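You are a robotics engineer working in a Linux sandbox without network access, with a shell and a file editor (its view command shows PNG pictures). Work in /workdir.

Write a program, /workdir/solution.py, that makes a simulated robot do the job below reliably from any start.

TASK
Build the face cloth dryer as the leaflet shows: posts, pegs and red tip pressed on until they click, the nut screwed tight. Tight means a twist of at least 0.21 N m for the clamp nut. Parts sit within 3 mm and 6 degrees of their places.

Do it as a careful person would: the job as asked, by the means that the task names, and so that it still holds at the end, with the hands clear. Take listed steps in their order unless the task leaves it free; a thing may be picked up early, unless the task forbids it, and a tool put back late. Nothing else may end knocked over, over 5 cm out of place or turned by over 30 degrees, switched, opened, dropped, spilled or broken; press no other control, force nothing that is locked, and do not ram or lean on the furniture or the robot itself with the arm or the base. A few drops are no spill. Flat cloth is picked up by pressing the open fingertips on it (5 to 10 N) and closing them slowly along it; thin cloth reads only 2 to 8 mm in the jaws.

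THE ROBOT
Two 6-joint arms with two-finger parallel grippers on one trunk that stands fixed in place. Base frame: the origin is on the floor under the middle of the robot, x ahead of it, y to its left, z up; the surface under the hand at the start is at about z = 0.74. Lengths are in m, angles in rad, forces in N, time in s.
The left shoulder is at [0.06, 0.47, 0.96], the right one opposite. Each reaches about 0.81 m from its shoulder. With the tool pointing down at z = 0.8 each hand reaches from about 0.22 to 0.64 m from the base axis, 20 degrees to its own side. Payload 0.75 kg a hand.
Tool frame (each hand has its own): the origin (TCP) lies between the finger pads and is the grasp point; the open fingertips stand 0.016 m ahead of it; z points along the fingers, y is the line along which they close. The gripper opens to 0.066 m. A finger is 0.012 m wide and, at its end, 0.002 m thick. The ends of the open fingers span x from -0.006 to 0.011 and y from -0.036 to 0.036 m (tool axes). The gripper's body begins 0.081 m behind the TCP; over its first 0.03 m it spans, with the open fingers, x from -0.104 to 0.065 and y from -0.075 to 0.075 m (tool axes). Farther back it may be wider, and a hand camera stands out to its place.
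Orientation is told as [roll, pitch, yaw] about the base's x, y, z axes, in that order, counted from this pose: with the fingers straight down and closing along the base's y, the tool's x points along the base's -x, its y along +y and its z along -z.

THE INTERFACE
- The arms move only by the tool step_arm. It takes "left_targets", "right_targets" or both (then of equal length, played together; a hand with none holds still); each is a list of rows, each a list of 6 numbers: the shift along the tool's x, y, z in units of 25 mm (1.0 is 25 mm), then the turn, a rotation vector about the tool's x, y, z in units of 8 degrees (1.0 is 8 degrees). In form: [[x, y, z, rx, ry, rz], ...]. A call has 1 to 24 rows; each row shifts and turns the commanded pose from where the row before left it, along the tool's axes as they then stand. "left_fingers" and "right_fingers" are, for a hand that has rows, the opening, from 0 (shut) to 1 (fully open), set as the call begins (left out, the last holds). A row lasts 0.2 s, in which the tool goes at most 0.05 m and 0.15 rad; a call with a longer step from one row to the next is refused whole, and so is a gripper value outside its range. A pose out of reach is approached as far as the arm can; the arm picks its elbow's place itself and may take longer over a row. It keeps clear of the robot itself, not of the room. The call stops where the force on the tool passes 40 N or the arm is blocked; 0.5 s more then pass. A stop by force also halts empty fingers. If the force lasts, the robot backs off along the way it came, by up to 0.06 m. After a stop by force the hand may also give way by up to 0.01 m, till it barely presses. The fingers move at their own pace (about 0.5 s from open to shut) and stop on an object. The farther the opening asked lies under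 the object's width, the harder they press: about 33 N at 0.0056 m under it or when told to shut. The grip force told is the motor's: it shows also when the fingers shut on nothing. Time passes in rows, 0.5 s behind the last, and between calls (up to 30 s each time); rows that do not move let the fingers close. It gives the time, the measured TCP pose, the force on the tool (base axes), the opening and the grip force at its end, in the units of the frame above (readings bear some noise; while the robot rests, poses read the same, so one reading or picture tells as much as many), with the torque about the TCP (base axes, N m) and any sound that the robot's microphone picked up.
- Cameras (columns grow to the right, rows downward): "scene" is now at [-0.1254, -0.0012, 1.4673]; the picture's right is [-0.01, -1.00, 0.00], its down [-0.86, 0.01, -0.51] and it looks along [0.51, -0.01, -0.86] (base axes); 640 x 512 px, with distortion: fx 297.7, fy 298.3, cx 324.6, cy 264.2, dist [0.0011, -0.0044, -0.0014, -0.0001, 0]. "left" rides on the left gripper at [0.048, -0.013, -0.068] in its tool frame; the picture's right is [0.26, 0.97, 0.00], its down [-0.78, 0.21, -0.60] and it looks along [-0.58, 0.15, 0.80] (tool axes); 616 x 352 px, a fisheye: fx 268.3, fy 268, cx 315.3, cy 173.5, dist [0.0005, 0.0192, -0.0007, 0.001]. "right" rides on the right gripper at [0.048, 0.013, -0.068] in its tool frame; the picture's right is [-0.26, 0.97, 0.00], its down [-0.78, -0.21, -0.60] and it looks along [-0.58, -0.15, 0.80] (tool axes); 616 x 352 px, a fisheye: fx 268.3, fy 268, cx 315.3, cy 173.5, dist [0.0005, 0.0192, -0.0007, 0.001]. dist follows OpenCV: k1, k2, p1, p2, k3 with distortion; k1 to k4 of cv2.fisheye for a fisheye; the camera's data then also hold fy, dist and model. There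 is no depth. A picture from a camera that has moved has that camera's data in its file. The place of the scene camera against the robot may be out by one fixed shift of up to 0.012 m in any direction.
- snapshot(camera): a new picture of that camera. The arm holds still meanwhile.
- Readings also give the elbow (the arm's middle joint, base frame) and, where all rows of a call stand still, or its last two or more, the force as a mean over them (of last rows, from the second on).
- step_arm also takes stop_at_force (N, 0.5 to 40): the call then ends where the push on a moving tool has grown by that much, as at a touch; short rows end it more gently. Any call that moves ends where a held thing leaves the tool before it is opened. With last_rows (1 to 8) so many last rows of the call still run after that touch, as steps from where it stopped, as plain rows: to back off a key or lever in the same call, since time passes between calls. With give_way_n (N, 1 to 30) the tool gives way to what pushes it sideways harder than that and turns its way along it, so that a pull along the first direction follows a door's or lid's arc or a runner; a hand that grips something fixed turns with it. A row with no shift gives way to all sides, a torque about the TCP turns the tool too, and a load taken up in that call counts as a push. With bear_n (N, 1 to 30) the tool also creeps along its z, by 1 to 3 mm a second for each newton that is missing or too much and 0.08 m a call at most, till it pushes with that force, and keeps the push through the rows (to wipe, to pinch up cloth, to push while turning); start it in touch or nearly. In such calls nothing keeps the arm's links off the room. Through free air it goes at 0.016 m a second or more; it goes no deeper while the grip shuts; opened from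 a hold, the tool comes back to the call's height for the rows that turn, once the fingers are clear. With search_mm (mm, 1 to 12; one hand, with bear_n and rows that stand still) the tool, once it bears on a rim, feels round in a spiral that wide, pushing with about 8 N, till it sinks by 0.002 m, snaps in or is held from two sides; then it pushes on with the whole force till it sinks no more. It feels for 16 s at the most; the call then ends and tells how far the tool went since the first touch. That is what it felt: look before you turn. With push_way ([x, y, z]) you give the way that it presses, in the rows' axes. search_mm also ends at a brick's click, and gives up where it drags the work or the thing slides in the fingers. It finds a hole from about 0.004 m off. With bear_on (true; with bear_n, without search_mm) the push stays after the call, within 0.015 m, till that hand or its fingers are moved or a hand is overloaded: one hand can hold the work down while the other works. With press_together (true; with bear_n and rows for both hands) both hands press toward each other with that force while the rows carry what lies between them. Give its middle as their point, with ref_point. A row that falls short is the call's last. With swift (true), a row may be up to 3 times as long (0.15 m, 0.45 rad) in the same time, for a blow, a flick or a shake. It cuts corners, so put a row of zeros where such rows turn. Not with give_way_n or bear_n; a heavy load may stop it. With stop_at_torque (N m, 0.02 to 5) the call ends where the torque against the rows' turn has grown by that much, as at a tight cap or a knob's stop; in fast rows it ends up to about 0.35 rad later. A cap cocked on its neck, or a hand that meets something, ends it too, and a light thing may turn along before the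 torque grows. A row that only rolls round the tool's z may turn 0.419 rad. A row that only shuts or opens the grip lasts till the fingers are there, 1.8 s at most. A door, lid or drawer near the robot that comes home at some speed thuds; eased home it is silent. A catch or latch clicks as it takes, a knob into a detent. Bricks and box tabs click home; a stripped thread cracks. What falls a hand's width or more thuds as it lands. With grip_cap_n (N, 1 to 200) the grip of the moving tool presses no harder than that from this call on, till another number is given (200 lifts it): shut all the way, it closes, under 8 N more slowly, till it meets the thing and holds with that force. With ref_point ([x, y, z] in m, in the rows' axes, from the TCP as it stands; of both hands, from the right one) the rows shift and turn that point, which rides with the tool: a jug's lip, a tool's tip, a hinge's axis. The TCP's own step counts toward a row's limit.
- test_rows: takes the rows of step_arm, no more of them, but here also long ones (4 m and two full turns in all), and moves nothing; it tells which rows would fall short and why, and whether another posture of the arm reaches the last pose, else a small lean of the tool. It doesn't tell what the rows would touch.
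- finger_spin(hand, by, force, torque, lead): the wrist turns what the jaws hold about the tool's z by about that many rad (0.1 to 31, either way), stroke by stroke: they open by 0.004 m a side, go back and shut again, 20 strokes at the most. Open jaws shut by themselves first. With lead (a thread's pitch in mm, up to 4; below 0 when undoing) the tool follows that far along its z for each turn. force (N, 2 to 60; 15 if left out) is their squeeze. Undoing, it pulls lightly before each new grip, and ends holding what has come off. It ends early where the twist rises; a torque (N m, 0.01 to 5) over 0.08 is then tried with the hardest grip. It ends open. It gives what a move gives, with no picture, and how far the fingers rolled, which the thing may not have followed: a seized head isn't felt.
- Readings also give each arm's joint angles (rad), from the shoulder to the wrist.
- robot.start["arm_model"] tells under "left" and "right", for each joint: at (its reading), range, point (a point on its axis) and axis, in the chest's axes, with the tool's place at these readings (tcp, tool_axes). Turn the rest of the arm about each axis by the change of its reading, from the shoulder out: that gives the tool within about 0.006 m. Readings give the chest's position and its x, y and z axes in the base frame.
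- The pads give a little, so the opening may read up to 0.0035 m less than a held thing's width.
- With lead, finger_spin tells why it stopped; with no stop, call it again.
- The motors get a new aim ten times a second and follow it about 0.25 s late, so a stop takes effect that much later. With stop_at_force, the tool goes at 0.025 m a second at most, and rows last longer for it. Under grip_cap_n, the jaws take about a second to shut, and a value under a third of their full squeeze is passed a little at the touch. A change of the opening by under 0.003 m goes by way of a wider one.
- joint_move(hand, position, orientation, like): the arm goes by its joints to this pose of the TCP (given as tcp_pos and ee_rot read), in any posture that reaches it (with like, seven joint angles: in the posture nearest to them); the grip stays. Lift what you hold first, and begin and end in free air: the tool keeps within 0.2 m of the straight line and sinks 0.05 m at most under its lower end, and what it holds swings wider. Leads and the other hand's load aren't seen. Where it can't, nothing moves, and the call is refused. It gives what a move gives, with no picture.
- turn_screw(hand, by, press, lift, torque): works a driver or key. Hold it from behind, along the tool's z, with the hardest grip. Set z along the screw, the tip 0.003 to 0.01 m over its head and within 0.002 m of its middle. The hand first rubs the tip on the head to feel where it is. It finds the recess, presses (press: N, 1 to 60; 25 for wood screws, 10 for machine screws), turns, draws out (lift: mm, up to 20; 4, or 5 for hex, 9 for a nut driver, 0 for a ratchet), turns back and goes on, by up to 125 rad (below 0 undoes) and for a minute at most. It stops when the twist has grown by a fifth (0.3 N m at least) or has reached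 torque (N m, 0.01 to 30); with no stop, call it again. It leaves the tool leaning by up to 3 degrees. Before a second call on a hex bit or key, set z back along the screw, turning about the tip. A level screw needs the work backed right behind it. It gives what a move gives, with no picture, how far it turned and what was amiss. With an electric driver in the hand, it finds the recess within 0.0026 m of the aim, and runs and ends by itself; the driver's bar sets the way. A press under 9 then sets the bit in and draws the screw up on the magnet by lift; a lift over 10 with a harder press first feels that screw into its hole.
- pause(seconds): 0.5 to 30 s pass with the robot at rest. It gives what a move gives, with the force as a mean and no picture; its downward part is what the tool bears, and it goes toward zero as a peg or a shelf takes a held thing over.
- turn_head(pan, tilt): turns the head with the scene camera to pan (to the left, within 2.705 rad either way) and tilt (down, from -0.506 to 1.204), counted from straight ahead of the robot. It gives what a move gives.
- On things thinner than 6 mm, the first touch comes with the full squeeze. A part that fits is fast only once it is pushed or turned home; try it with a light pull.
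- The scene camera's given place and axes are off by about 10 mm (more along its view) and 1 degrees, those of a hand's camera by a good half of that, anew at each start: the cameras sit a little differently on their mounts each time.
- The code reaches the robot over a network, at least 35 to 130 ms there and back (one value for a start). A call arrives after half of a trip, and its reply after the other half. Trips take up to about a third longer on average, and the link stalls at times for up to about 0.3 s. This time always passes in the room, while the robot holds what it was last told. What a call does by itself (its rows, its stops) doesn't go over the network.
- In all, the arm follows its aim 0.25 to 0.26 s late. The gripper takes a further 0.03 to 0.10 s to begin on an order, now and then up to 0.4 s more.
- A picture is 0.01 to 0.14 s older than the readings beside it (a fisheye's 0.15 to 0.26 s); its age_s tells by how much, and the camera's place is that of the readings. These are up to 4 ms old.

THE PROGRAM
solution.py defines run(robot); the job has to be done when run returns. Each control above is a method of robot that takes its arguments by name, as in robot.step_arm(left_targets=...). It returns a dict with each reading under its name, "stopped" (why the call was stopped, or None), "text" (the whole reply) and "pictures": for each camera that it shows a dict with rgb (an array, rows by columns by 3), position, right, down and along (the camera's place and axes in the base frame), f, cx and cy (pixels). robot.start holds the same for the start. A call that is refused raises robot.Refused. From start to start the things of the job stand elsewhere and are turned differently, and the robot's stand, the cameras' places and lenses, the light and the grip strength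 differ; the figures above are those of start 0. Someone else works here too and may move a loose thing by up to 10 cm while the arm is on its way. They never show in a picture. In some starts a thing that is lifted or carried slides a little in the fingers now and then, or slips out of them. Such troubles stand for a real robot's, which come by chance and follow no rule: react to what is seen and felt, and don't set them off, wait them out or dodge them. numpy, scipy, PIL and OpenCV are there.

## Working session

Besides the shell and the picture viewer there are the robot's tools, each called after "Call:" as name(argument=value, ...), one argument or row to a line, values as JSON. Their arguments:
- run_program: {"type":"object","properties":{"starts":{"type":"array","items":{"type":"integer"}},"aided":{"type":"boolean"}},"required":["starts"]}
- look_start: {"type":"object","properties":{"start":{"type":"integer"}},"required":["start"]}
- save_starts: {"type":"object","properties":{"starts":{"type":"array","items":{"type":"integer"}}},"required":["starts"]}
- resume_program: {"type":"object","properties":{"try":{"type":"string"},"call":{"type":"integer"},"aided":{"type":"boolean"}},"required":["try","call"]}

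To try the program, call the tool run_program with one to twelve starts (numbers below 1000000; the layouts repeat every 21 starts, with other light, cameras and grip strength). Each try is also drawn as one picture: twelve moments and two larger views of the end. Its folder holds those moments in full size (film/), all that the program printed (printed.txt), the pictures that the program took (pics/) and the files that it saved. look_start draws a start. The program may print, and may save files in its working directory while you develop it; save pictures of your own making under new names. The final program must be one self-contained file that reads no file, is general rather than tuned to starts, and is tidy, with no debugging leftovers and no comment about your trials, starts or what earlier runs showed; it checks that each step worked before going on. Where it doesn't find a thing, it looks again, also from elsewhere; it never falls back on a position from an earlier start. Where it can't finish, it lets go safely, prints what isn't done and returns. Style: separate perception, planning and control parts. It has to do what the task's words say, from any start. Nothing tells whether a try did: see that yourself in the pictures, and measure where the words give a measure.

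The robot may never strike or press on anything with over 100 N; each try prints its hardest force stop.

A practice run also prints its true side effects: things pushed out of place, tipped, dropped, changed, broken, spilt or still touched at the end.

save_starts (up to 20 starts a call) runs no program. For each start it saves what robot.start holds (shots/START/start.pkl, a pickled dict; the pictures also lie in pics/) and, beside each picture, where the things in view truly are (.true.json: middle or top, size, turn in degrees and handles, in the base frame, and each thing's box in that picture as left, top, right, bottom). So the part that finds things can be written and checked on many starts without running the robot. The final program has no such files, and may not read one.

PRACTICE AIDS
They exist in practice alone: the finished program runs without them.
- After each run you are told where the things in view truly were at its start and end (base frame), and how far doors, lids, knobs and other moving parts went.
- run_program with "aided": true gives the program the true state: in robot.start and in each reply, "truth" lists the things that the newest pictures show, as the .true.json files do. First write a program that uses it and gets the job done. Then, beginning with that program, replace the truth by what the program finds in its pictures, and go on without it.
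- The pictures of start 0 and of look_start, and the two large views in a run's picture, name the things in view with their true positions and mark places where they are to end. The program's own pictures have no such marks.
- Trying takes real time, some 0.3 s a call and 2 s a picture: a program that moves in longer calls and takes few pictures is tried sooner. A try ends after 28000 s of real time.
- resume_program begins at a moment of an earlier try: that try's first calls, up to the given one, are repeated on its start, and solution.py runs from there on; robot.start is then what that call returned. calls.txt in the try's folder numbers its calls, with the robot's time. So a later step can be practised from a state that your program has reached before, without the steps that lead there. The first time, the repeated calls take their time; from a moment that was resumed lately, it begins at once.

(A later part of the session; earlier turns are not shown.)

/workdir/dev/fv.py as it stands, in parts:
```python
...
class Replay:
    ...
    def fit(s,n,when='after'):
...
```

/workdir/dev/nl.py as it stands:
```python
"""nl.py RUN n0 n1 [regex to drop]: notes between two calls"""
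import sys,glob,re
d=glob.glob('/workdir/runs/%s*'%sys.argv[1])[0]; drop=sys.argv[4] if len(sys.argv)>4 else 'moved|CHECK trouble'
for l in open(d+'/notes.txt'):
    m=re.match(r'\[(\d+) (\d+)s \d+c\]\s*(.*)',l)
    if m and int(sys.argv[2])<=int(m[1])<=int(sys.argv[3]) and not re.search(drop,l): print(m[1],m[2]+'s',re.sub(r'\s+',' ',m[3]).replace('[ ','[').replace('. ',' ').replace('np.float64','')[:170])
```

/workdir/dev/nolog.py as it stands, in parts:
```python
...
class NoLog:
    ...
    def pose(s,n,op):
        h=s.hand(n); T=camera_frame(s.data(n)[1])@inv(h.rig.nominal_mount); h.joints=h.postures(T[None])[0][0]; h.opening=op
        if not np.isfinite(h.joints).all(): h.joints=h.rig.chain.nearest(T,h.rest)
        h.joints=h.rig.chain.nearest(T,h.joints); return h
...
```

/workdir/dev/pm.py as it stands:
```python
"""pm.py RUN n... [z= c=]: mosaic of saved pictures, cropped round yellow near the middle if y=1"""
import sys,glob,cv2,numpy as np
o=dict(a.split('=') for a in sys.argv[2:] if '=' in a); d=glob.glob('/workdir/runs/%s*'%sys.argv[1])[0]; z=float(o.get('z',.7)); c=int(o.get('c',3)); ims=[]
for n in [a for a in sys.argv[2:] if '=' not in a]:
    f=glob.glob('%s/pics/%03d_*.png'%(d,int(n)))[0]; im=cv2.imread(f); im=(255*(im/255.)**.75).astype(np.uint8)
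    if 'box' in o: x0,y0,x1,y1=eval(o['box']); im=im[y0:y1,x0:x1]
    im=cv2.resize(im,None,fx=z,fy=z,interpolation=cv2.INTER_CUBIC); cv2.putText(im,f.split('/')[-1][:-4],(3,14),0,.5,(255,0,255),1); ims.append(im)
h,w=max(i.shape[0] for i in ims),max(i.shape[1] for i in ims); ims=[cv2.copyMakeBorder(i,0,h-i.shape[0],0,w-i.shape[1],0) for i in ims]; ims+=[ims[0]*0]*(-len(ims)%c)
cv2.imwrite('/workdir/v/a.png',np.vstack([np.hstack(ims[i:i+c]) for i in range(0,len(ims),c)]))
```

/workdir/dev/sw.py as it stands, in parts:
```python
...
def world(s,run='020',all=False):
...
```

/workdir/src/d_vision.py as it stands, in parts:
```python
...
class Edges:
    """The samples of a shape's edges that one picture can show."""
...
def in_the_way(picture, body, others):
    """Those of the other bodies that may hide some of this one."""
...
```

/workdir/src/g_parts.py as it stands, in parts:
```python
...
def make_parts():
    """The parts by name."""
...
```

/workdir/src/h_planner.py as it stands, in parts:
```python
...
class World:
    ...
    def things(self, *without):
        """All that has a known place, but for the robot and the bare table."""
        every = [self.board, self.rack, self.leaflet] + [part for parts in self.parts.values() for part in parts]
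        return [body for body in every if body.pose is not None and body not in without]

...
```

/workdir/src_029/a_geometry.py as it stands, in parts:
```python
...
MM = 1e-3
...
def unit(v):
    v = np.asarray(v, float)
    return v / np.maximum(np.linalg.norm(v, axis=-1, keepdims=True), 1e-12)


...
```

View /workdir/v/a.png

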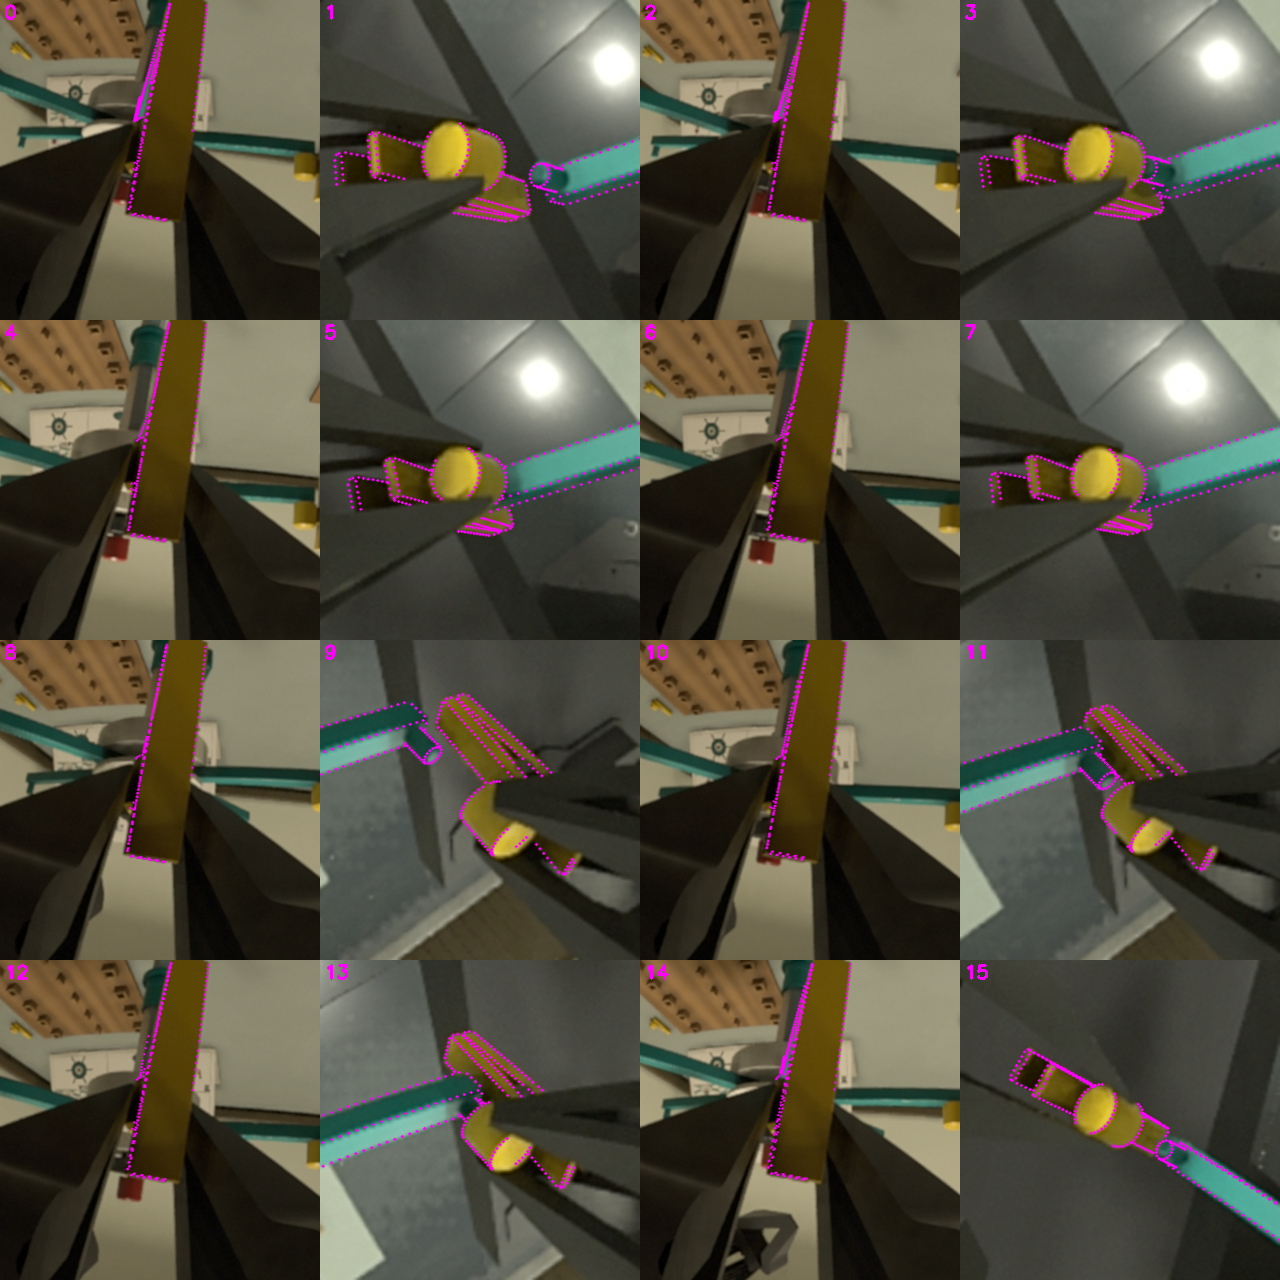

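```bash
cd /workdir/dev; cat > t104.py <<'E'
"""visible guide edges in own / watcher picture at the hover look, per joining"""
from fv import *
import re
for r in sys.argv[1:]:
  for d in sorted(glob.glob('/workdir/runs/%s*'%r)):
    R=Replay(os.path.basename(d)); lines=open(d+'/notes.txt').read().split('\n'); n=None; rows=[]; cur=None
    for l in lines:
        m=re.match(r'\[(\d+) ',l)
        if not m: continue
        if '  joint ' in l: n=int(m[1])
        if '  hover ' in l:
            if cur is None: cur=dict(n=n,pecks=0,tr=0)
            cur['pecks']+=1
        if '!!' in l and cur: cur['tr']+=1
        if 'RESULT' in l and cur: cur['res']=l.split('RESULT')[1][:30]; rows.append(cur); cur=None
    if cur: cur['res']='?'; rows.append(cur)
    out=[]
    for c in rows:
        f=[f for f in R.F if f['n']==c['n']][-1]; R.F=[f]+R.F; f,pics,b=R.fit(c['n']); R.F=R.F[1:]
        if len(b)<2: continue
        oth=R.B.world.things(*[m for x in b for m in x.members])+b; E=[Edges(p,b[1].shape,b[1].pose,in_the_way(p,b[1],oth)) for p in pics]
        near=[int((np.linalg.norm(e.points-b[0].pose[:3,3],axis=1)<.05).sum()) for e in E]; s=[unit(p.pose[:3,3]-b[0].pose[:3,3]) for p in pics]
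        out.append('%s %s ang%d el%d/%d p%d t%d'%(b[0].name[:5],near,np.degrees(np.arccos(s[0]@s[-1])),np.degrees(np.arcsin(s[0][2])),np.degrees(np.arcsin(s[-1][2])),c['pecks'],c['tr']))
    print(os.path.basename(d)); print('  '+' | '.join(out))
E
python t104.py 027_start3 027_start7 029
```

```text
/workdir/dev/t104.py:23: RuntimeWarning: invalid value encountered in arccos
  out.append('%s %s ang%d el%d/%d p%d t%d'%(b[0].name[:5],near,np.degrees(np.arccos(s[0]@s[-1])),np.degrees(np.arcsin(s[0][2])),np.degrees(np.arcsin(s[-1][2])),c['pecks'],c['tr']))
Traceback (most recent call last):
  File "/workdir/dev/t104.py", line 23, in <module>
    out.append('%s %s ang%d el%d/%d p%d t%d'%(b[0].name[:5],near,np.degrees(np.arccos(s[0]@s[-1])),np.degrees(np.arcsin(s[0][2])),np.degrees(np.arcsin(s[-1][2])),c['pecks'],c['tr']))
               ~~~~~~~~~~~~~~~~~~~~~~~~~~~~~^~~~~~~~~~~~~~~~~~~~~~~~~~~~~~~~~~~~~~~~~~~~~~~~~~~~~~~~~~~~~~~~~~~~~~~~~~~~~~~~~~~~~~~~~~~~~~~~~~~~~~~~~~~~~~~~~~~~~~~~~~~~~~~~~~~~~~~~~
ValueError: cannot convert float NaN to integer
```

```bash
cd /workdir/dev; sed -i 's/np.arccos(s\[0\]@s\[-1\])/np.arccos(min(1,s[0]@s[-1]))/' t104.py; python t104.py 027_start3 027_start7 029
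```

```text
027_start3
  dish [0, 0] ang96 el35/30 p1 t0 | short [53, 84] ang92 el56/23 p1 t0 | coupl [47, 136] ang105 el48/9 p1 t0 | threa [127, 297] ang89 el35/25 p1 t0 | hub [0, 62] ang98 el26/26 p1 t0 | arm [3, 301] ang94 el11/26 p1 t0 | arm [70, 245] ang119 el-7/49 p1 t0 | arm [192, 286] ang101 el11/47 p1 t0 | arm [71, 221] ang90 el63/19 p12 t4 | arm [76] ang0 el62/62 p1 t0 | arm [221, 196] ang86 el60/19 p2 t0 | cover [87, 138] ang87 el25/19 p1 t0 | nut [0, 38] ang94 el60/22 p1 t0 | red t [19, 16] ang124 el8/39 p1 t0 | peg [18, 97] ang90 el34/31 p1 t0 | peg [106, 71] ang95 el9/43 p1 t0 | peg [24, 104] ang97 el59/22 p1 t0 | peg [5, 89] ang129 el0/47 p1 t0 | peg [100, 103] ang118 el19/41 p1 t0 | peg [71] ang0 el48/48 p1 t0
027_start7
  dish [0, 0] ang104 el27/22 p1 t0 | short [28, 90] ang75 el82/22 p1 t0 | coupl [125, 51] ang106 el20/48 p1 t0 | threa [168, 280] ang97 el33/46 p1 t0 | hub [60, 102] ang105 el14/12 p1 t0 | arm [82, 311] ang97 el4/11 p1 t0 | arm [65, 266] ang127 el-3/47 p1 t0 | arm [67, 269] ang97 el3/54 p1 t0 | arm [149, 287] ang95 el58/13 p1 t0 | arm [237, 300] ang71 el63/17 p1 t0 | arm [219, 216] ang63 el64/15 p1 t0 | cover [76, 145] ang94 el26/19 p1 t0 | nut [0] ang0 el62/62 p1 t0 | red t [5, 21] ang99 el53/24 p1 t0 | peg [20, 98] ang103 el32/26 p1 t0 | peg [104, 85] ang108 el21/48 p1 t0 | peg [5, 93] ang94 el49/36 p1 t0 | peg [22] ang0 el63/63 p1 t0 | peg [61] ang0 el63/63 p1 t0 | peg [88, 100] ang68 el35/16 p1 t0
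029_start10
  dish [0, 0] ang103 el27/49 p1 t0 | short [0, 83] ang85 el38/32 p1 t0 | coupl [114, 100] ang96 el7/9 p1 t0 | threa [126, 315] ang78 el19/14 p1 t0 | hub [0, 33] ang82 el41/34 p1 t0 | arm [157, 255] ang110 el-4/39 p1 t0 | arm [93, 284] ang118 el9/19 p1 t0 | arm [126, 216] ang92 el58/12 p1 t0 | arm [236, 289] ang58 el59/13 p1 t0 | arm [241, 215] ang97 el61/14 p1 t0 | arm [213, 202] ang76 el47/9 p1 t0 | cover [77, 0] ang96 el24/40 p1 t0 | nut [0, 27] ang71 el61/29 p1 t0 | red t [3, 19] ang104 el62/12 p1 t0 | peg [14, 100] ang88 el75/16 p1 t0 | peg [22, 71] ang112 el15/51 p1 t0 | peg [102, 71] ang97 el6/25 p1 t0 | peg [15, 102] ang94 el60/16 p1 t0 | peg [92, 104] ang71 el33/25 p1 t0 | peg [96, 100] ang22 el31/13 p1 t0
029_start12
  dish [0, 0] ang100 el26/53 p1 t0 | short [0, 78] ang84 el49/24 p16 t1 | coupl [72, 131] ang94 el39/9 p1 t0 | threa [0, 293] ang90 el33/22 p1 t0 | hub [0, 123] ang76 el58/8 p7 t0 | arm [73, 322] ang93 el8/18 p1 t0 | arm [89, 271] ang103 el9/39 p1 t0 | arm [114, 246] ang83 el64/27 p1 t1 | arm [140, 92] ang91 el-6/34 p1 t0 | arm [210, 231] ang53 el64/14 p1 t0
029_start13
  dish [0, 49] ang110 el58/7 p1 t0 | short [54, 87] ang81 el74/22 p1 t0 | coupl [0, 110] ang62 el80/26 p1 t0 | threa [3, 292] ang88 el60/29 p1 t0 | hub [0, 71] ang118 el38/21 p1 t0 | arm [155, 280] ang107 el31/24 p1 t0 | arm [238, 304] ang88 el79/12 p1 t0 | arm [128, 287] ang112 el11/43 p1 t0 | arm [113, 241] ang70 el63/17 p1 t0 | arm [110, 234] ang86 el62/25 p1 t0 | arm [111, 249] ang74 el77/16 p1 t0 | cover [0, 129] ang113 el45/16 p1 t0 | nut [0, 37] ang101 el67/10 p1 t1 | red t [15, 23] ang109 el45/24 p1 t0 | peg [20, 107] ang89 el72/17 p1 t0 | peg [18, 101] ang85 el65/19 p1 t0 | peg [104, 83] ang107 el20/51 p1 t0 | peg [81, 60] ang106 el34/34 p1 t0 | peg [75, 14] ang90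 el36/53 p1 t0 | peg [50, 101] ang38 el63/24 p1 t0
029_start14
  dish [0, 22] ang90 el55/18 p1 t0 | short [64, 100] ang79 el72/15 p1 t0 | coupl [0, 105] ang80 el72/27 p1 t0 | threa [49, 311] ang90 el57/21 p1 t0 | hub [0, 128] ang108 el42/8 p1 t0 | arm [50, 284] ang97 el-4/53 p1 t0 | arm [118, 240] ang77 el64/16 p1 t0 | arm [89, 268] ang111 el-2/45 p1 t0 | arm [253, 272] ang104 el60/10 p1 t0 | arm [137, 250] ang74 el75/17 p1 t0 | arm [67, 265] ang99 el-2/28 p1 t0 | cover [0, 129] ang101 el52/23 p1 t0 | nut [0, 40] ang104 el58/15 p1 t1 | red t [5, 16] ang84 el53/39 p1 t0 | peg [19, 98] ang78 el61/10 p1 t0 | peg [13, 101] ang78 el62/30 p2 t8 | peg [65, 78] ang21 el60/48 p1 t0 | peg [95, 8] ang93 el33/53 p1 t0 | peg [20, 100] ang74 el49/10 p1 t0
```

```bash
cd /workdir/dev; python t103.py 1190 1199 1202 1212 1217 1220 1230 1237 1240 1248 1253 1259 1265 1270 1275 1279 | cut -c1-120 | grep -v "tool in"
```

```text
[array([-0.2,  0. ,  0.2,  1.7,  1.7,  0.5]), array([ 0.1, -0. , -0.2,  1.5,  0.4, -7. ])]
[ 0.286 -0.09   1.014]
   [0.57 0.45] astray [ 0.6  2.  33.  -3.8 -3.   0.3] tip in peg [-3.3  0.1  5.4] [-0.72  0.01 -0.69] [-0.02 -1.    0.  
   [0.52 0.61] astray [-0.2 -1.  28.8 -3.9 -1.8  4. ] tip in peg [-3.3  1.6  5.6] [-0.73  0.05 -0.68] [-0.08 -1.    0.02
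   [0.58 0.48] astray [ 1.8 -1.1 13.3 -4.8 -2.4  0.6] tip in peg [-3.5  1.2  5.8] [-0.73  0.04 -0.68] [-0.07 -1.    0.01
   [0.64 0.43] astray [ 5.3 -1.3  1.9 -4.2 -2.1  1.6] tip in peg [-3.7  1.2  5.7] [-0.74  0.04 -0.67] [-0.07 -1.    0.02
   [0.61 0.71] astray [ 1.5  5.4 35.6 -3.7 -0.5  2. ] tip in peg [-3.8  1.   5.2] [-0.72  0.04 -0.69] [-0.06 -1.    0.  
   [0.59 0.79] astray [-0.5  0.8 22.6 -0.8 -4.3  1.1] tip in peg [-6.2  0.9  6. ] [-0.75  0.04 -0.66] [-0.07 -1.    0.03
   [0.6 0.8] astray [ 2.4 -2.8  0.8 -1.9 -4.3  0. ] tip in peg [-4.   1.2  5.8] [-0.74  0.05 -0.67] [-0.07 -1.    0.01] 
   [0.69 0.68] astray [-0.8  9.3 33.  -3.8 -2.2  0.6] tip in peg [-4.4  0.4  5.3] [-0.73  0.04 -0.69] [-0.05 -1.   -0.  
   [0.69 0.53] astray [ 2.9 -1.1 19.  -2.  -2.5 -2.6] tip in peg [-5.4  0.2  5.8] [-0.74  0.01 -0.67] [-0.04 -1.    0.03
   [0.72 0.65] astray [ 0.1  3.9  3.2 -3.9 -1.3  0.7] tip in peg [-3.2  1.   5.7] [-0.74  0.04 -0.67] [-0.06 -1.    0.01
   [0.73 0.48] astray [ 0.4  1.3  2.4 -4.5 -1.5  1. ] tip in peg [-3.6  1.   5.6] [-0.74  0.03 -0.68] [-0.06 -1.    0.01
   [0.22 0.38] astray [ -4.5  -9.4 -16.3  -8.2  -5.2   4.1] tip in peg [-2.2  6.5  4.8] [-0.77  0.11 -0.63] [-0.1  -0.99
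   [0.32 0.44] astray [  6.7  -1.3  36.8 -12.   -1.8   6.7] tip in peg [-14.5  10.    2.7] [-0.74  0.17 -0.65] [-0.15 -0
   [0.28 0.32] astray [  4.8  -3.2  39.2 -12.1  -1.2   4.3] tip in peg [-14.8  10.    2.7] [-0.73  0.17 -0.66] [-0.15 -0
   [0.26 0.45] astray [ 10.8  -3.9  42.1 -11.8  -3.7   5.3] tip in peg [-17.9  10.    2.6] [-0.75  0.18 -0.64] [-0.16 -0
   [0.27 0.69] astray [  6.8  -5.   44.  -11.1  -7.    5.2] tip in peg [-15.1  10.    2.3] [-0.78  0.18 -0.6 ] [-0.16 -0
```

View /workdir/v/a.png

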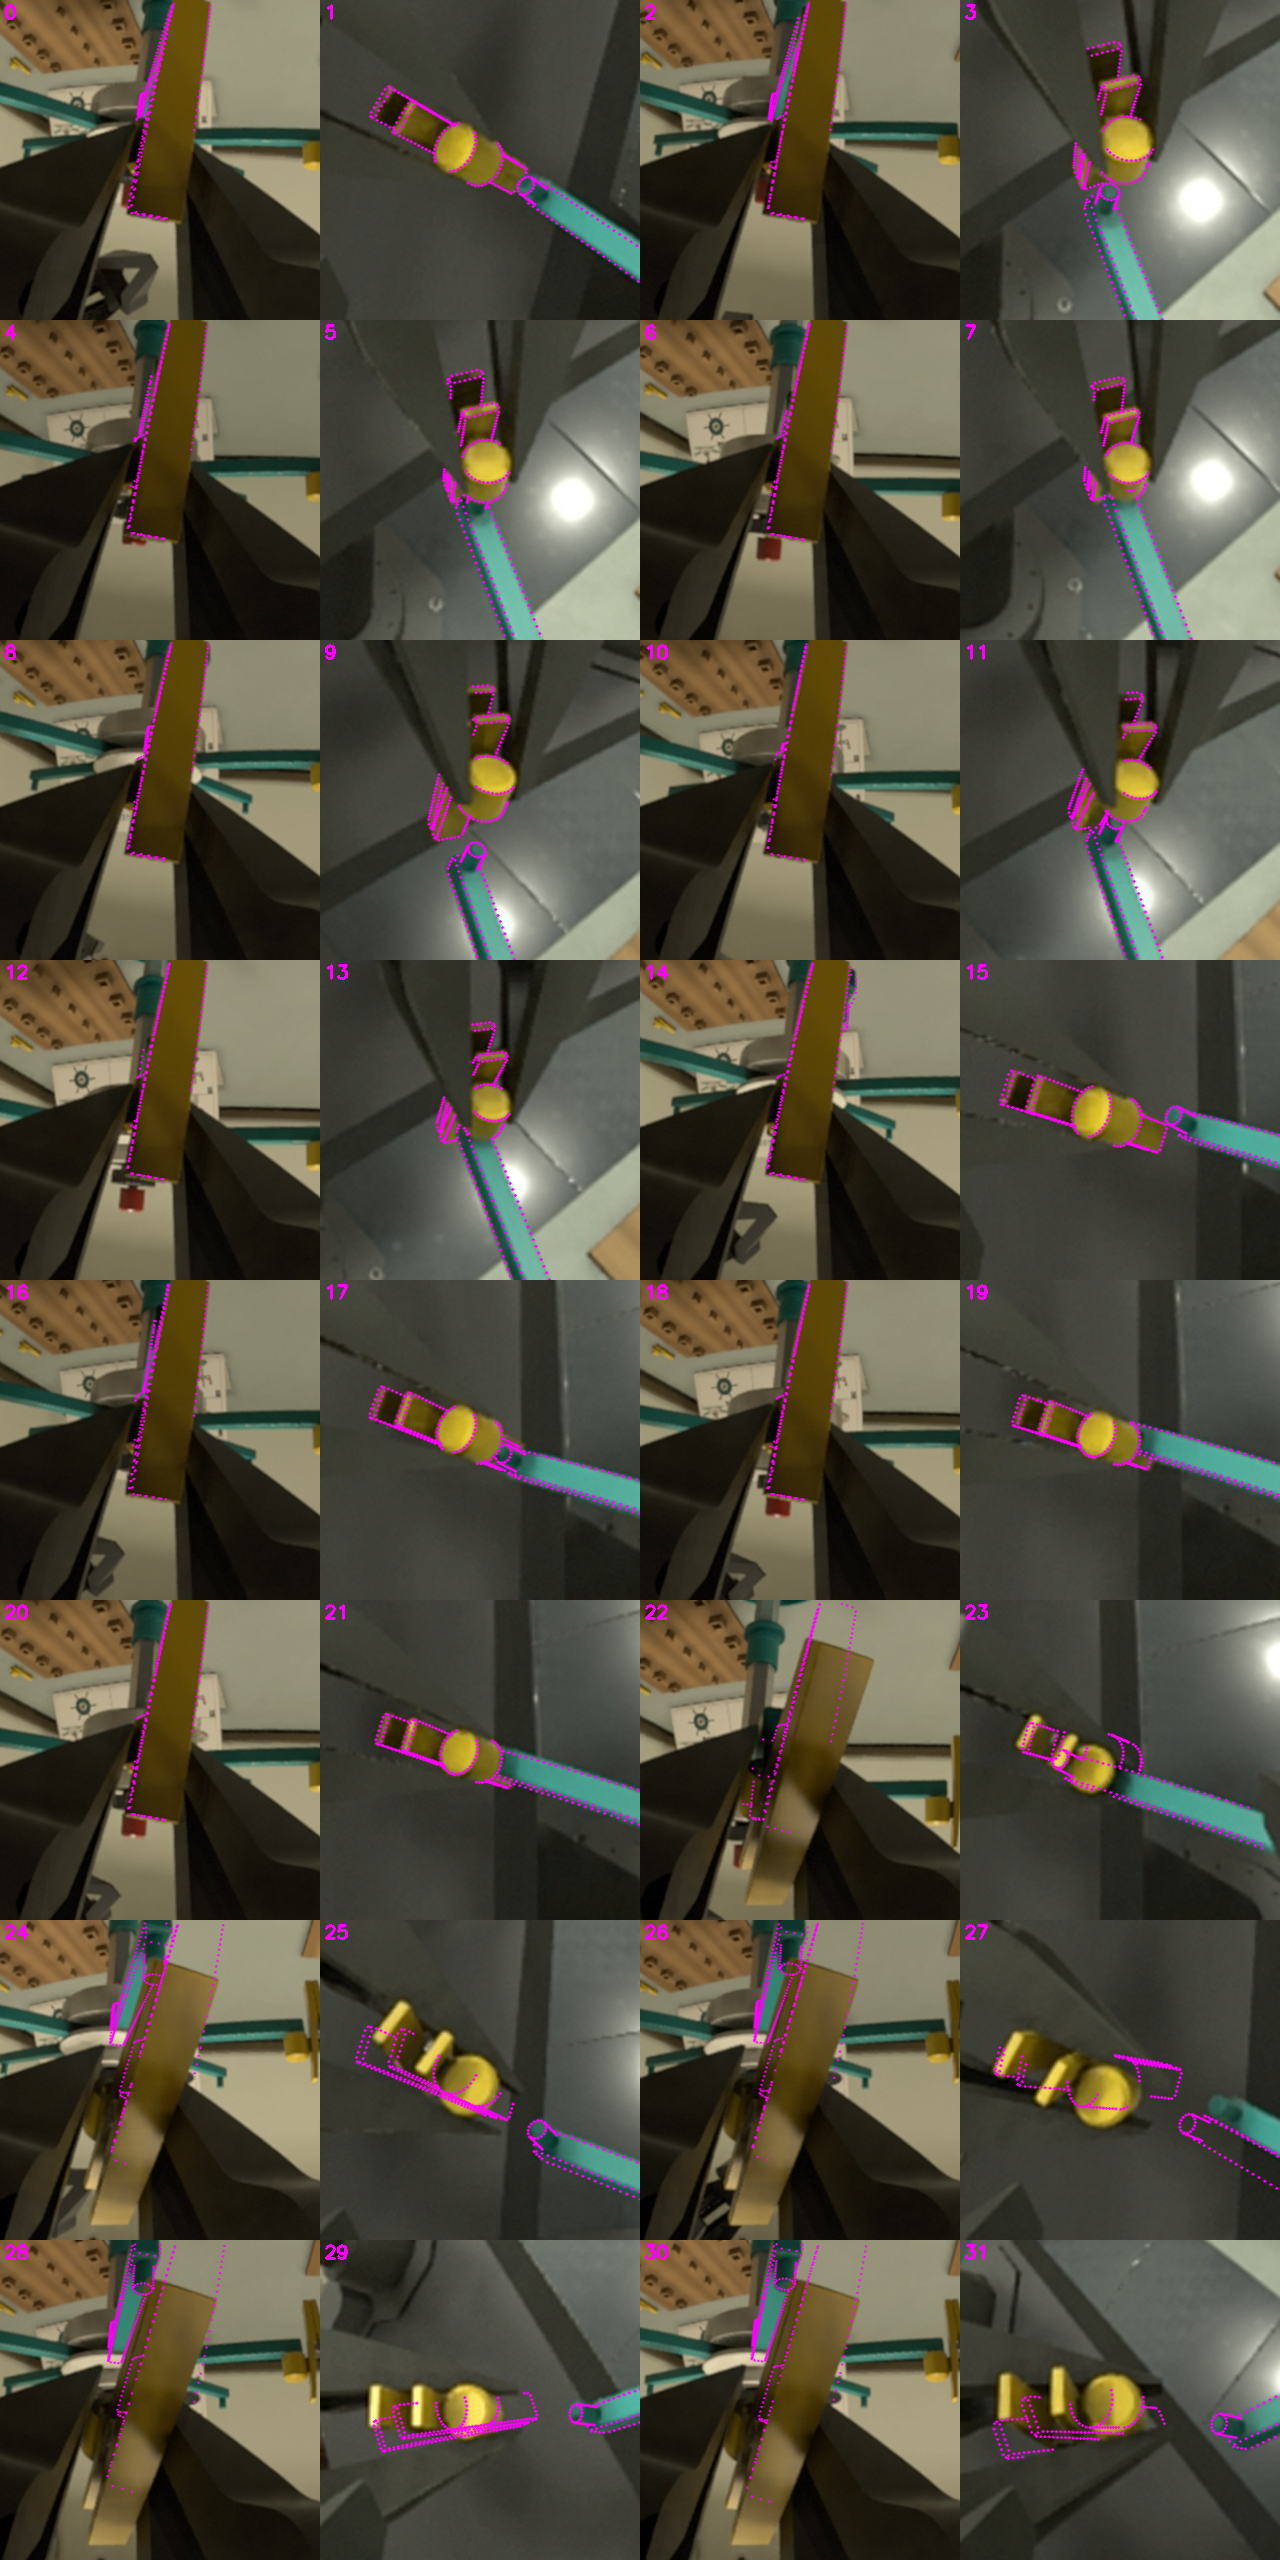

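```bash
cd /workdir/dev; python pm.py 030 1241 1249 1254 1260 1221 1231 1203 1213 1174 1182 1150 1165 c=4 z=3.2 box=265,70,365,170; python t101.py 027_start7 029_start10 029_start13 2>&1 | cut -c1-200 | head -30
```

```text
027_start7 884 l w15 tip [-4.4  0.9  0.6] z [-0.5  0.  -0.9] room 2.3 4/9.9(-10 2 11) 8/5.7(-4 1 6) SNAP 4/-0.6(-5 0 6)
027_start7 919 r w30 tip [7.3 0.4 7.3] z [-0.  -0.7 -0.7] room 3.8 4/4.(-1 -1 4) SNAP 4/-2.4(0 -0 6)
027_start7 969 l w15 tip [-5.6 -0.2  8. ] z [-1.   0.  -0.3] room 3.2 4/2.6(0 -10 6) SNAP 4/-2.6(1 -10 8)
027_start7 1022 r w15 tip [0.  0.6 3. ] z [ 0.  0. -1.] room 2.8 4/4.9(-2 1 2) 4/-1.3(-4 3 7) SNAP 8/-4.6(1 -1 4)
027_start7 1077 r w15 tip [-0.3 -0.4  4.2] z [ 0. -0. -1.] room 4.0 4/4.1(1 5 1) SNAP 4/-1.5(1 2 3)
027_start7 1141 r w15 tip [ 3.7 -0.3  4.6] z [ 0.5 -0.  -0.9] room 2.9 4/4.2(3 1 2) SNAP 4/-0.8(11 6 7)
029_start10 989 r w30 tip [ 7.7 -2.   5.1] z [ 0.  -0.7 -0.7] room 1.9 4/3.8(-1 -0 4) SNAP 4/-1.9(-0 1 8)
029_start10 1037 l w15 tip [-4.5  0.8  5.5] z [-0.7  0.  -0.7] room 2.5 4/3.6(-8 6 4) SNAP 4/-0.3(8 -7 -3)
029_start10 1066 r w30 tip [7.5 0.1 6.6] z [-0.  -0.8 -0.5] room 2.4 4/4.1(3 -1 6) SNAP 4/-1.7(6 -2 9)
029_start10 1122 r w15 tip [-0.4  0.3  1.2] z [-0. -0. -1.] room 2.8 4/6.3(1 -1 -0) SNAP 4/0.2(-1 -0 1)
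029_start10 1180 r w15 tip [ 2.8 -0.   6.4] z [ 0.5  0.  -0.9] room 3.8 4/5.5(12 3 10) 4/0.9(-10 -2 -4) SNAP 8/-1.8(1 1 -0)
029_start10 1238 r w15 tip [ 3.3 -0.2  2.8] z [ 0.5 -0.  -0.9] room 3.0 4/4.8(0 3 0) SNAP 4/-0.5(0 -0 -0)
029_start13 879 r w30 tip [ 7.8 -1.9 10.1] z [-0.1 -0.7 -0.7] room 3.9 4/3.1(4 -9 5) SNAP 4/-3.5(2 -5 6)
029_start13 922 l w15 tip [-0.8  0.1  3.8] z [ 0.  0. -1.] room 3.7 4/7.(-5 -5 4) 8/2.8(-8 -6 7) 4/-0.7(-5 -5 8) SNAP 8/-3.2(-3 -4 9)
029_start13 953 r w30 tip [ 7.8 -0.8  7.5] z [-0.  -0.7 -0.7] room 4.0 4/4.7(-4 -2 5) SNAP 4/-1.1(-2 -1 8)
029_start13 991 l w15 tip [-0.8  0.2  5.2] z [ 0.5  0.  -0.9] room 2.9 4/4.5(9 -2 2) 4/1.(3 -0 3) SNAP 8/-2.2(1 2 4)
029_start13 1037 l w15 tip [-1.2  0.3  6.3] z [ 0.5 -0.  -0.9] room 3.9 4/5.2(9 5 4) 4/2.6(-4 -5 2) 8/-6.9(-6 -5 1) SNAP 13/-9.5(7 4 14)
029_start13 1081 l w15 tip [0.4 0.1 4.2] z [ 0.  0. -1.] room 4.1 4/8.1(8 -20 8) 8/4.3(3 -7 2) 4/1.7(1 -0 -1) SNAP 8/-1.(-4 10 -8)
```

View /workdir/v/a.png

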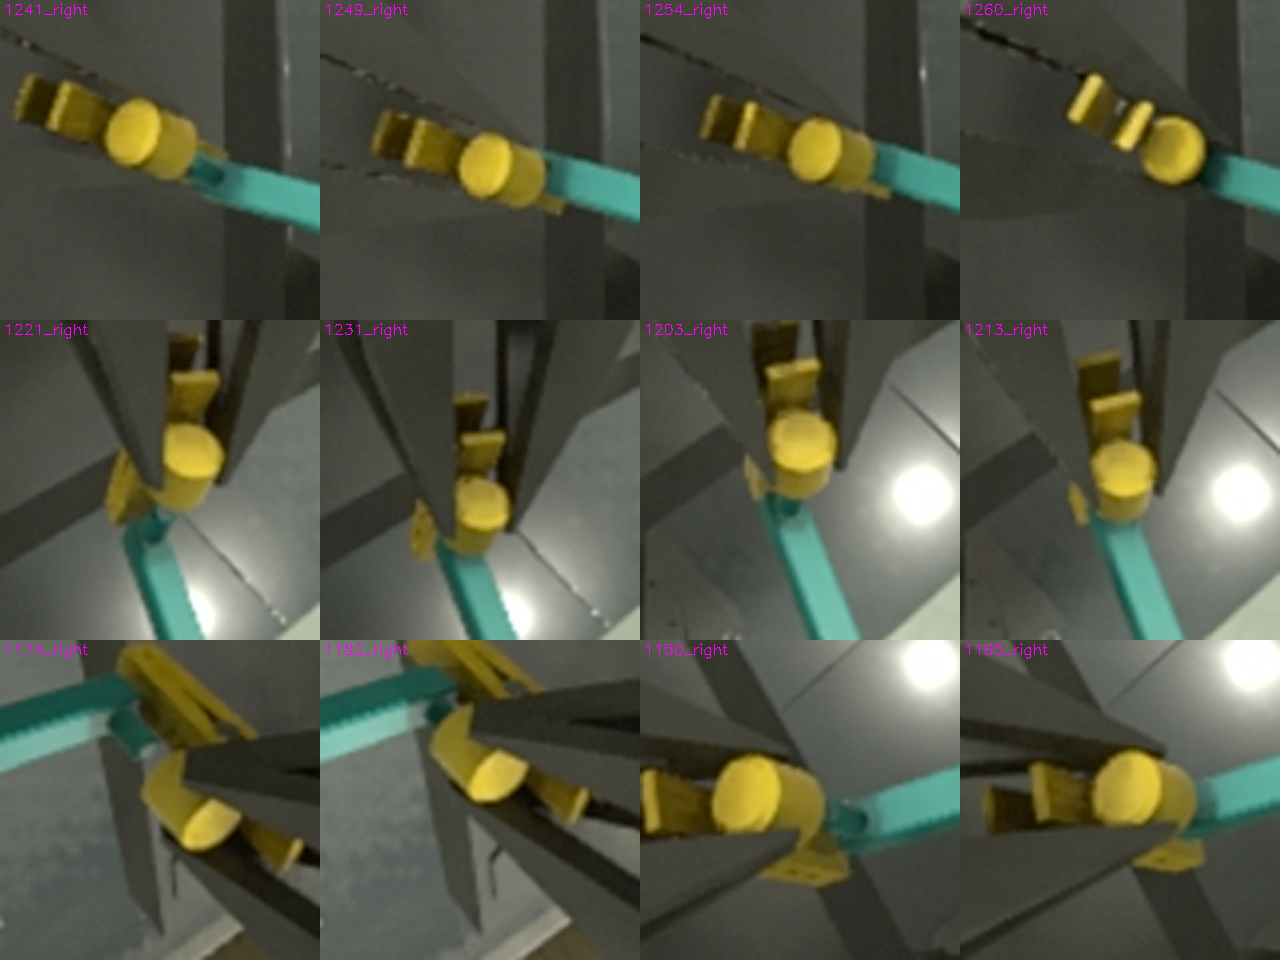

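```bash
cd /workdir/dev; python t101.py 024 025 026 027_start3 029_start14 2>&1 | cut -c1-210 | sort -k4,4 | head -50; grep -n "def peg_shape" -A16 ../src/c_shapes.py; grep -n "def arm_shape" -A10 ../src/c_shapes.py; python - <<'E'
from harness import *
k=make_parts()['peg'][0].kind
for w in (14.9,30.3):
    i=np.flatnonzero(np.isfinite(k.flaws)&(abs(k.widths/MM-w)<.1)); print(w,sorted({(tuple(np.round(k.grips[j][:3,2],2).tolist()),round(float(k.weakness[j]),2)) for j in i}))
E
```

```text
026 629 l w15 tip [2.2 0.1 5.7] z [ 0.5 -0.  -0.9] room 3.2 4/6.3(8 -3 2) SNAP 4/-0.9(13 -5 8)
027_start3 1083 l w15 tip [-4.4 -0.5  4.6] z [-0.5 -0.  -0.9] room 2.8 4/3.8(-7 6 4) 4/1.5(-6 6 9) SNAP 8/-2.8(-6 6 11)
027_start3 1202 r w15 tip [-3.3 -0.6  9.3] z [-0.8 -0.1  0.6] room 2.8 4/6.5(2 -4 7) SNAP 4/-0.1(1 -0 -1)
027_start3 1365 r w15 tip [ 1.4 -0.3  6. ] z [ 0.3  0.  -1. ] room 3.9 4/6.5(-0 3 3) SNAP 4/-1.2(3 11 5)
029_start14 1078 l w15 tip [-1.  -0.4  3.4] z [ 0. -0. -1.] room 3.4 4/16.6(2 -2 8) 4/16.4(0 -1 4)
029_start14 1119 l w15 tip [0.1 0.1 1.8] z [ 0.  0. -1.] room 3.1 4/4.2(-0 5 -2) SNAP 4/-1.8(1 -10 4)
029_start14 1161 l w15 tip [0.8 0.1 5.6] z [ 0.5 -0.  -0.9] room 3.3 4/5.9(14 3 10) 4/2.1(5 2 1) SNAP 8/-0.6(6 2 1)
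029_start14 1233 r w15 tip [-2.1  0.   3.8] z [-0.2 -0.  -1. ] room 3.2 4/2.8(3 1 0) SNAP 4/-2.5(2 1 -2)
029_start14 899 l w15 tip [-1.7  0.3  1.6] z [-0. -0. -1.] room 2.8 4/5.7(1 1 2) SNAP 4/-0.4(2 1 -1)
029_start14 947 l w15 tip [-1.2 -0.1  2.6] z [ 0. -0. -1.] room 3.0 4/5.5(-0 1 7) 4/3.7(2 -3 8) 4/3.6(-4 5 13) 8/1.6(-3 3 15) 13/-3.7(-1 2 20) 19/-6.5(-3 2 3) 26/-8.(0 0 0)
026 586 r w30 tip [ 7.3 -4.3  6.2] z [-0.1 -0.7 -0.7] room 2.9 4/4.8(8 -20 6) SNAP 4/-0.4(5 -11 5)
027_start3 1118 r w30 tip [7.5 1.3 7.4] z [ 0.  -0.8 -0.5] room 3.3 4/3.5(13 -2 8) SNAP 4/-0.5(12 -1 9)
027_start3 1146 r w30 tip [ 7.6 -1.4  9.3] z [-0.  -0.9 -0.5] room 4.4 4/4.8(-0 -0 4) SNAP 4/-2.(1 0 6)
027_start3 1252 l w30 tip [ 6.5 -2.5  1.7] z [-0.  -0.7 -0.7] room -1.5 4/3.3(4 -16 10) 4/0.7(3 -7 9) 8/-0.5(2 -5 13) 13/-1.4(4 -12 23) 19/-2.7(4 -10 29) 26/-4.3(0 -2 2)
87:def peg_shape():
88-    """A socket for the arm's pin, with two jaws beside it."""
89-    s = Shape(1.3, spine=shift(15.9 * MM, 0, -3.9 * MM))
90-    s.cylinder(7.5, 0, 13.7, 0.1)
91-    s.circle(3.9, 0, -1, hole=True)
92-    s.block(6, 11.9, -3, 3, 2, 11.7)
93-    s.spacing = 1.8
94-    for side in (1, -1):
95-        sections = ((-35.7, 0.2, 4.5), (-3.9, 2.0, 6.15), (27.9, 5.1, 7.8))
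96-        s.loft([(z, rectangle(*sorted([side * a, side * b]), -5.15, 5.15)) for z, a, b in sections], at=shift(15.9))
97-    return s.done()
98-
99-
100-def short_post_shape():
101-    s = Shape(1.5, symmetry=6)
102-    s.spigot(lambda inset: hexagon(14 - 2 * inset), 22, 0, 1.5, 1.5)
103-    s.spigot(lambda inset: hexagon(12 - 2 * inset), 117, 133, 1.5, 1.5)
77:def arm_shape():
78-    """A bar with a tenon under its inner end and a pin on its outer end."""
79-    s = Shape(1.2, spine=frame(ry(np.pi / 2), np.array([47.3, 0, 4.85]) * MM))
80-    s.spigot(lambda inset: rectangle(inset - 5.425, 5.425 - inset, inset - 4.875, 4.875 - inset), 0, -15.9, 1.0, 1.0)
81-    s.cylinder(3.3, 9.7, 20.6, 0.7, rims=(1,), at=shift(94.4))
82-    s.spacing = 2.5
83-    s.prism(rectangle(-5.2, 99.8, -4.3, 4.3), 0, 9.7, 0.2)
84-    return s.done()
85-
86-
87-def peg_shape():
14.9 [((-1.0, 0.0, -0.0), 0.02), ((-1.0, 0.0, -0.0), 0.32), ((-0.97, 0.0, -0.26), 0.02), ((-0.97, 0.0, -0.26), 0.32), ((-0.97, 0.0, 0.26), 0.02), ((-0.97, 0.0, 0.26), 0.32), ((-0.87, 0.0, -0.5), 0.02), ((-0.87, 0.0, -0.5), 0.32), ((-0.87, 0.0, 0.5), 0.02), ((-0.87, 0.0, 0.5), 0.32), ((-0.71, 0.0, -0.71), 0.02), ((-0.71, 0.0, -0.71), 0.32), ((-0.71, 0.0, 0.71), 0.02), ((-0.71, 0.0, 0.71), 0.32), ((-0.5, 0.0, -0.87), 0.02), ((-0.5, 0.0, -0.87), 0.32), ((-0.5, 0.0, 0.87), 0.02), ((-0.5, 0.0, 0.87), 0.32), ((-0.26, 0.0, -0.97), 0.02), ((-0.26, 0.0, -0.97), 0.32), ((-0.26, 0.0, 0.97), 0.02), ((-0.26, 0.0, 0.97), 0.32), ((0.0, 0.0, -1.0), 0.02), ((0.0, 0.0, -1.0), 0.32), ((-0.0, 0.0, 1.0), 0.02), ((-0.0, 0.0, 1.0), 0.32), ((0.26, 0.0, -0.97), 0.02), ((0.26, 0.0, -0.97), 0.32), ((0.26, 0.0, 0.97), 0.02), ((0.26, 0.0, 0.97), 0.32), ((0.5, 0.0, -0.87), 0.02), ((0.5, 0.0, -0.87), 0.32), ((0.5, 0.0, 0.87), 0.02), ((0.5, 0.0, 0.87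), 0.32), ((0.71, 0.0, -0.71), 0.02), ((0.71, 0.0, -0.71), 0.32), ((0.71, 0.0, 0.71), 0.02), ((0.71, 0.0, 0.71), 0.32), ((0.87, 0.0, -0.5), 0.02), ((0.87, 0.0, -0.5), 0.32), ((0.87, 0.0, 0.5), 0.02), ((0.87, 0.0, 0.5), 0.32), ((0.97, 0.0, -0.26), 0.02), ((0.97, 0.0, -0.26), 0.32), ((0.97, 0.0, 0.26), 0.02), ((0.97, 0.0, 0.26), 0.32), ((1.0, 0.0, 0.0), 0.02), ((1.0, 0.0, 0.0), 0.32)]
30.3 [((0.0, -1.0, 0.0), 0.02), ((0.0, -1.0, 0.0), 0.32), ((0.0, -0.97, -0.26), 0.02), ((0.0, -0.97, -0.26), 0.32), ((0.0, -0.97, 0.26), 0.02), ((0.0, -0.97, 0.26), 0.32), ((0.0, -0.87, -0.5), 0.02), ((0.0, -0.87, -0.5), 0.32), ((0.0, -0.87, 0.5), 0.02), ((0.0, -0.87, 0.5), 0.32), ((0.0, -0.71, -0.71), 0.02), ((0.0, -0.71, -0.71), 0.32), ((0.0, -0.71, 0.71), 0.02), ((0.0, -0.71, 0.71), 0.32), ((0.0, -0.5, -0.87), 0.02), ((0.0, -0.5, -0.87), 0.32), ((0.0, -0.5, 0.87), 0.02), ((0.0, -0.5, 0.87), 0.32), ((0.0, -0.26, -0.97), 0.02), ((0.0, -0.26, -0.97), 0.32), ((0.0, -0.26, 0.97), 0.02), ((0.0, -0.26, 0.97), 0.32), ((0.0, 0.0, -1.0), 0.02), ((0.0, 0.0, -1.0), 0.32), ((0.0, 0.0, 1.0), 0.02), ((0.0, 0.0, 1.0), 0.32), ((0.0, 0.26, -0.97), 0.02), ((0.0, 0.26, -0.97), 0.32), ((0.0, 0.26, 0.97), 0.02), ((0.0, 0.26, 0.97), 0.32), ((0.0, 0.5, -0.87), 0.02), ((0.0, 0.5, -0.87), 0.32), ((0.0, 0.5, 0.87), 0.02), ((0.0, 0.5, 0.87), 0.32), ((0.0, 0.71, -0.71), 0.02), ((0.0, 0.71, -0.71), 0.32), ((0.0, 0.71, 0.71), 0.02), ((0.0, 0.71, 0.71), 0.32), ((0.0, 0.87, -0.5), 0.02), ((0.0, 0.87, -0.5), 0.32), ((0.0, 0.87, 0.5), 0.02), ((0.0, 0.87, 0.5), 0.32), ((0.0, 0.97, -0.26), 0.02), ((0.0, 0.97, -0.26), 0.32), ((0.0, 0.97, 0.26), 0.02), ((0.0, 0.97, 0.26), 0.32), ((0.0, 1.0, -0.0), 0.02), ((0.0, 1.0, -0.0), 0.32)]
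```

```bash
cd /workdir/dev; python nl.py 029_start14 930 975 | cut -c1-170; python nl.py 029_start13 1025 1050 | cut -c1-170; python fv.py 029_start14 936 939 z=400 c=4 w=130 raw=1 2>&1 | tail -1
```

```text
932 1494s grip peg left miss [0.4 1.4 -0.4] width 14.1/14.9
934 1496s direct 0.03 handover inf
938 1508s !! a view is left out: there is no free way for the right arm
942 1545s crown 0.66 [1.1 -0 -0.9 -0.2 -0.1 0.1]
942 1545s fits [0.65 0.75] [0.68 0.72]
942 1545s joint [0.65 0.75] [3.4 -0.3 0.3 0.7 0.7 1.1] astray [5.9 0.4 31.3 0.8 1.1 -0.7]
945 1548s fits [0.71 0.7 ] [0.67 0.75]
945 1548s joint [0.71 0.7 ] [-0.6 0.1 0.7 0.6 0.7 0.4] astray [0.7 -1.4 17.4 0.5 0.7 -0.2]
947 1551s hover [0.5 -0.2 14.4 0.2 0.4 -0.3] [0 0.]
948 1552s touch [0.1 0.3 11.7 -0.1 0.1 -0 ]
949 1555s push 4 [0.1 -0.8 5.5 -0.2 -0.4 0 ]
950 1558s push 4 [0.7 -0 3.7 0.6 0.3 -0.2]
951 1561s push 4 [0.7 -0.3 3.6 0.6 0.3 0.2]
952 1564s push 8 [0.5 -2.2 1.6 0.5 0.2 0.1]
953 1567s push 13 [-1.1 -2.9 -3.7 -0.4 -0.4 0.2]
954 1570s push 19 [0.7 -3.6 -6.5 -0.6 -0.8 0.2]
955 1573s push 26 [2.7 -2.6 -8 -0.8 -1 -0 ]
958 1574s fits [0.21 0.36] [0.11 0.62] [0.22 0.64]
958 1574s joint [0.22 0.64] [-3.8 1.4 0.9 0.1 -0.5 -0.7] astray [0.9 -3.4 -5.1 -0.6 -0.8 0.1]
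958 1574s fits [0.25 0.24] [0.38 0.52] [0.17 0.5 ]
958 1574s joint [0.38 0.52] [-2.6 1.2 1.1 0.2 -0.4 -0.5] astray [0.9 -3.4 -5.1 -0.6 -0.8 0.1]
958 1574s !! the peg and the arm are not seen as expected
962 1580s fits [0.22 0.48] [0.28 0.52]
962 1580s joint [0.28 0.52] [-0.1 -0.2 1.9 -0.2 -0.2 -1.7] astray [0.9 -3.4 -5.1 -0.6 -0.8 0.1]
962 1580s fits [0.28 0.45] [0.38 0.46]
962 1580s joint [0.38 0.46] [0.6 -0 0.3 -0.3 -0.3 -1.6] astray [-0 0 1.1 0 0 0 ]
962 1580s fits [0.35 0.41] [0.38 0.48]
962 1580s joint [0.38 0.48] [0.5 -0.1 0.8 -0.2 -0.3 -1.7] astray [-0 0 6.5 0 0 0 ]
962 1580s joint [0.36 0.48] [0.6 -0.2 0.9 -0.2 -0.3 -1.7] astray [-0 0 10.9 0 0 0 ]
962 1580s !! trying again: the peg is not on its seat
966 1594s board board 0.0009946750366098822 ((0.9445313885390814), 388) ((0.949333378468639), 388)
966 1594s board rack 0.00476690432361182 ((0.8313488920266519), 1449) ((0.6518187711540036), 1449)
966 1594s search ['peg'] [0.251 -0.047] [0.36 0.233]
1030 1646s crown 0.49 [-0 0.1 0.1 0 0.3 0.6]
1030 1646s fits [0.53 0.53] [0.59 0.47]
1030 1646s joint [0.53 0.53] [0.1 1 0.7 -0.2 0.4 -0.2] astray [1.2 -1.4 31.3 0.5 -0.5 -0.2]
1033 1649s fits [0.58 0.6 ] [0.61 0.57]
1033 1649s joint [0.58 0.6 ] [-0.6 2.9 1.7 -0 -0.6 0.3] astray [3 0.5 14.8 -0.6 -1.3 0.3]
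1037 1654s hover [-0.2 -0 15.1 -0.2 -0.4 -0.3] [0 0.]
1038 1655s touch [-0.2 -0.2 7.4 -0.7 0.4 -0.3]
1039 1658s push 4 [-1.2 -1.4 5.2 -0.5 0.5 -0 ]
1040 1661s push 4 [-1 -1 2.6 0 -0.2 -0.1]
1041 1664s push 8 [-4.2 -0.1 -6.9 -0.7 1.1 0.2]
1042 1667s step_arm ['heard: snap']
1042 1667s push 13 [-3.8 -0.5 -9.5 -0.9 1.2 0.2]
1044 1669s step_arm ['heard: pop, thud']
1045 1670s step_arm ['heard: thud']
1047 1670s joint [0.04 0.62] [0.6 -2.7 -0.8 0.5 -0.1 -0.5] astray [-4.1 0.1 -8.5 -0.9 1.2 0.3]
1047 1670s fits [0.19 0.6 ] [0.11 0.62]
1047 1670s joint [0.19 0.6 ] [-1.9 -5.4 -1 0.5 -0.3 1.4] astray [0 0 1.1 0 0 0 ]
1047 1670s fits [0.13 0.6 ] [0.06 0.59]
1047 1670s joint [0.13 0.6 ] [-1.8 0.6 -0.6 -0 -0.3 1.2] astray [0 -0 6.5 0 0 0 ]
1047 1670s joint [0.11 0.63] [-0.1 -1.6 2.8 -0.4 -0.6 -0.4] astray [0 -0 10.9 0 0 0 ]
1047 1670s RESULT peg clicks 1 [0 0 0 0 0 0.]
1047 1670s CHECK peg5
1047 1670s pick peg 2.13 right [[0.11, inf], [0.11, 1.03], [0.11, 1.03]]
1049 1679s look peg 0.71 [1.8 -2.3 -0.3 2.7 0 0.2]
StopIteration
```

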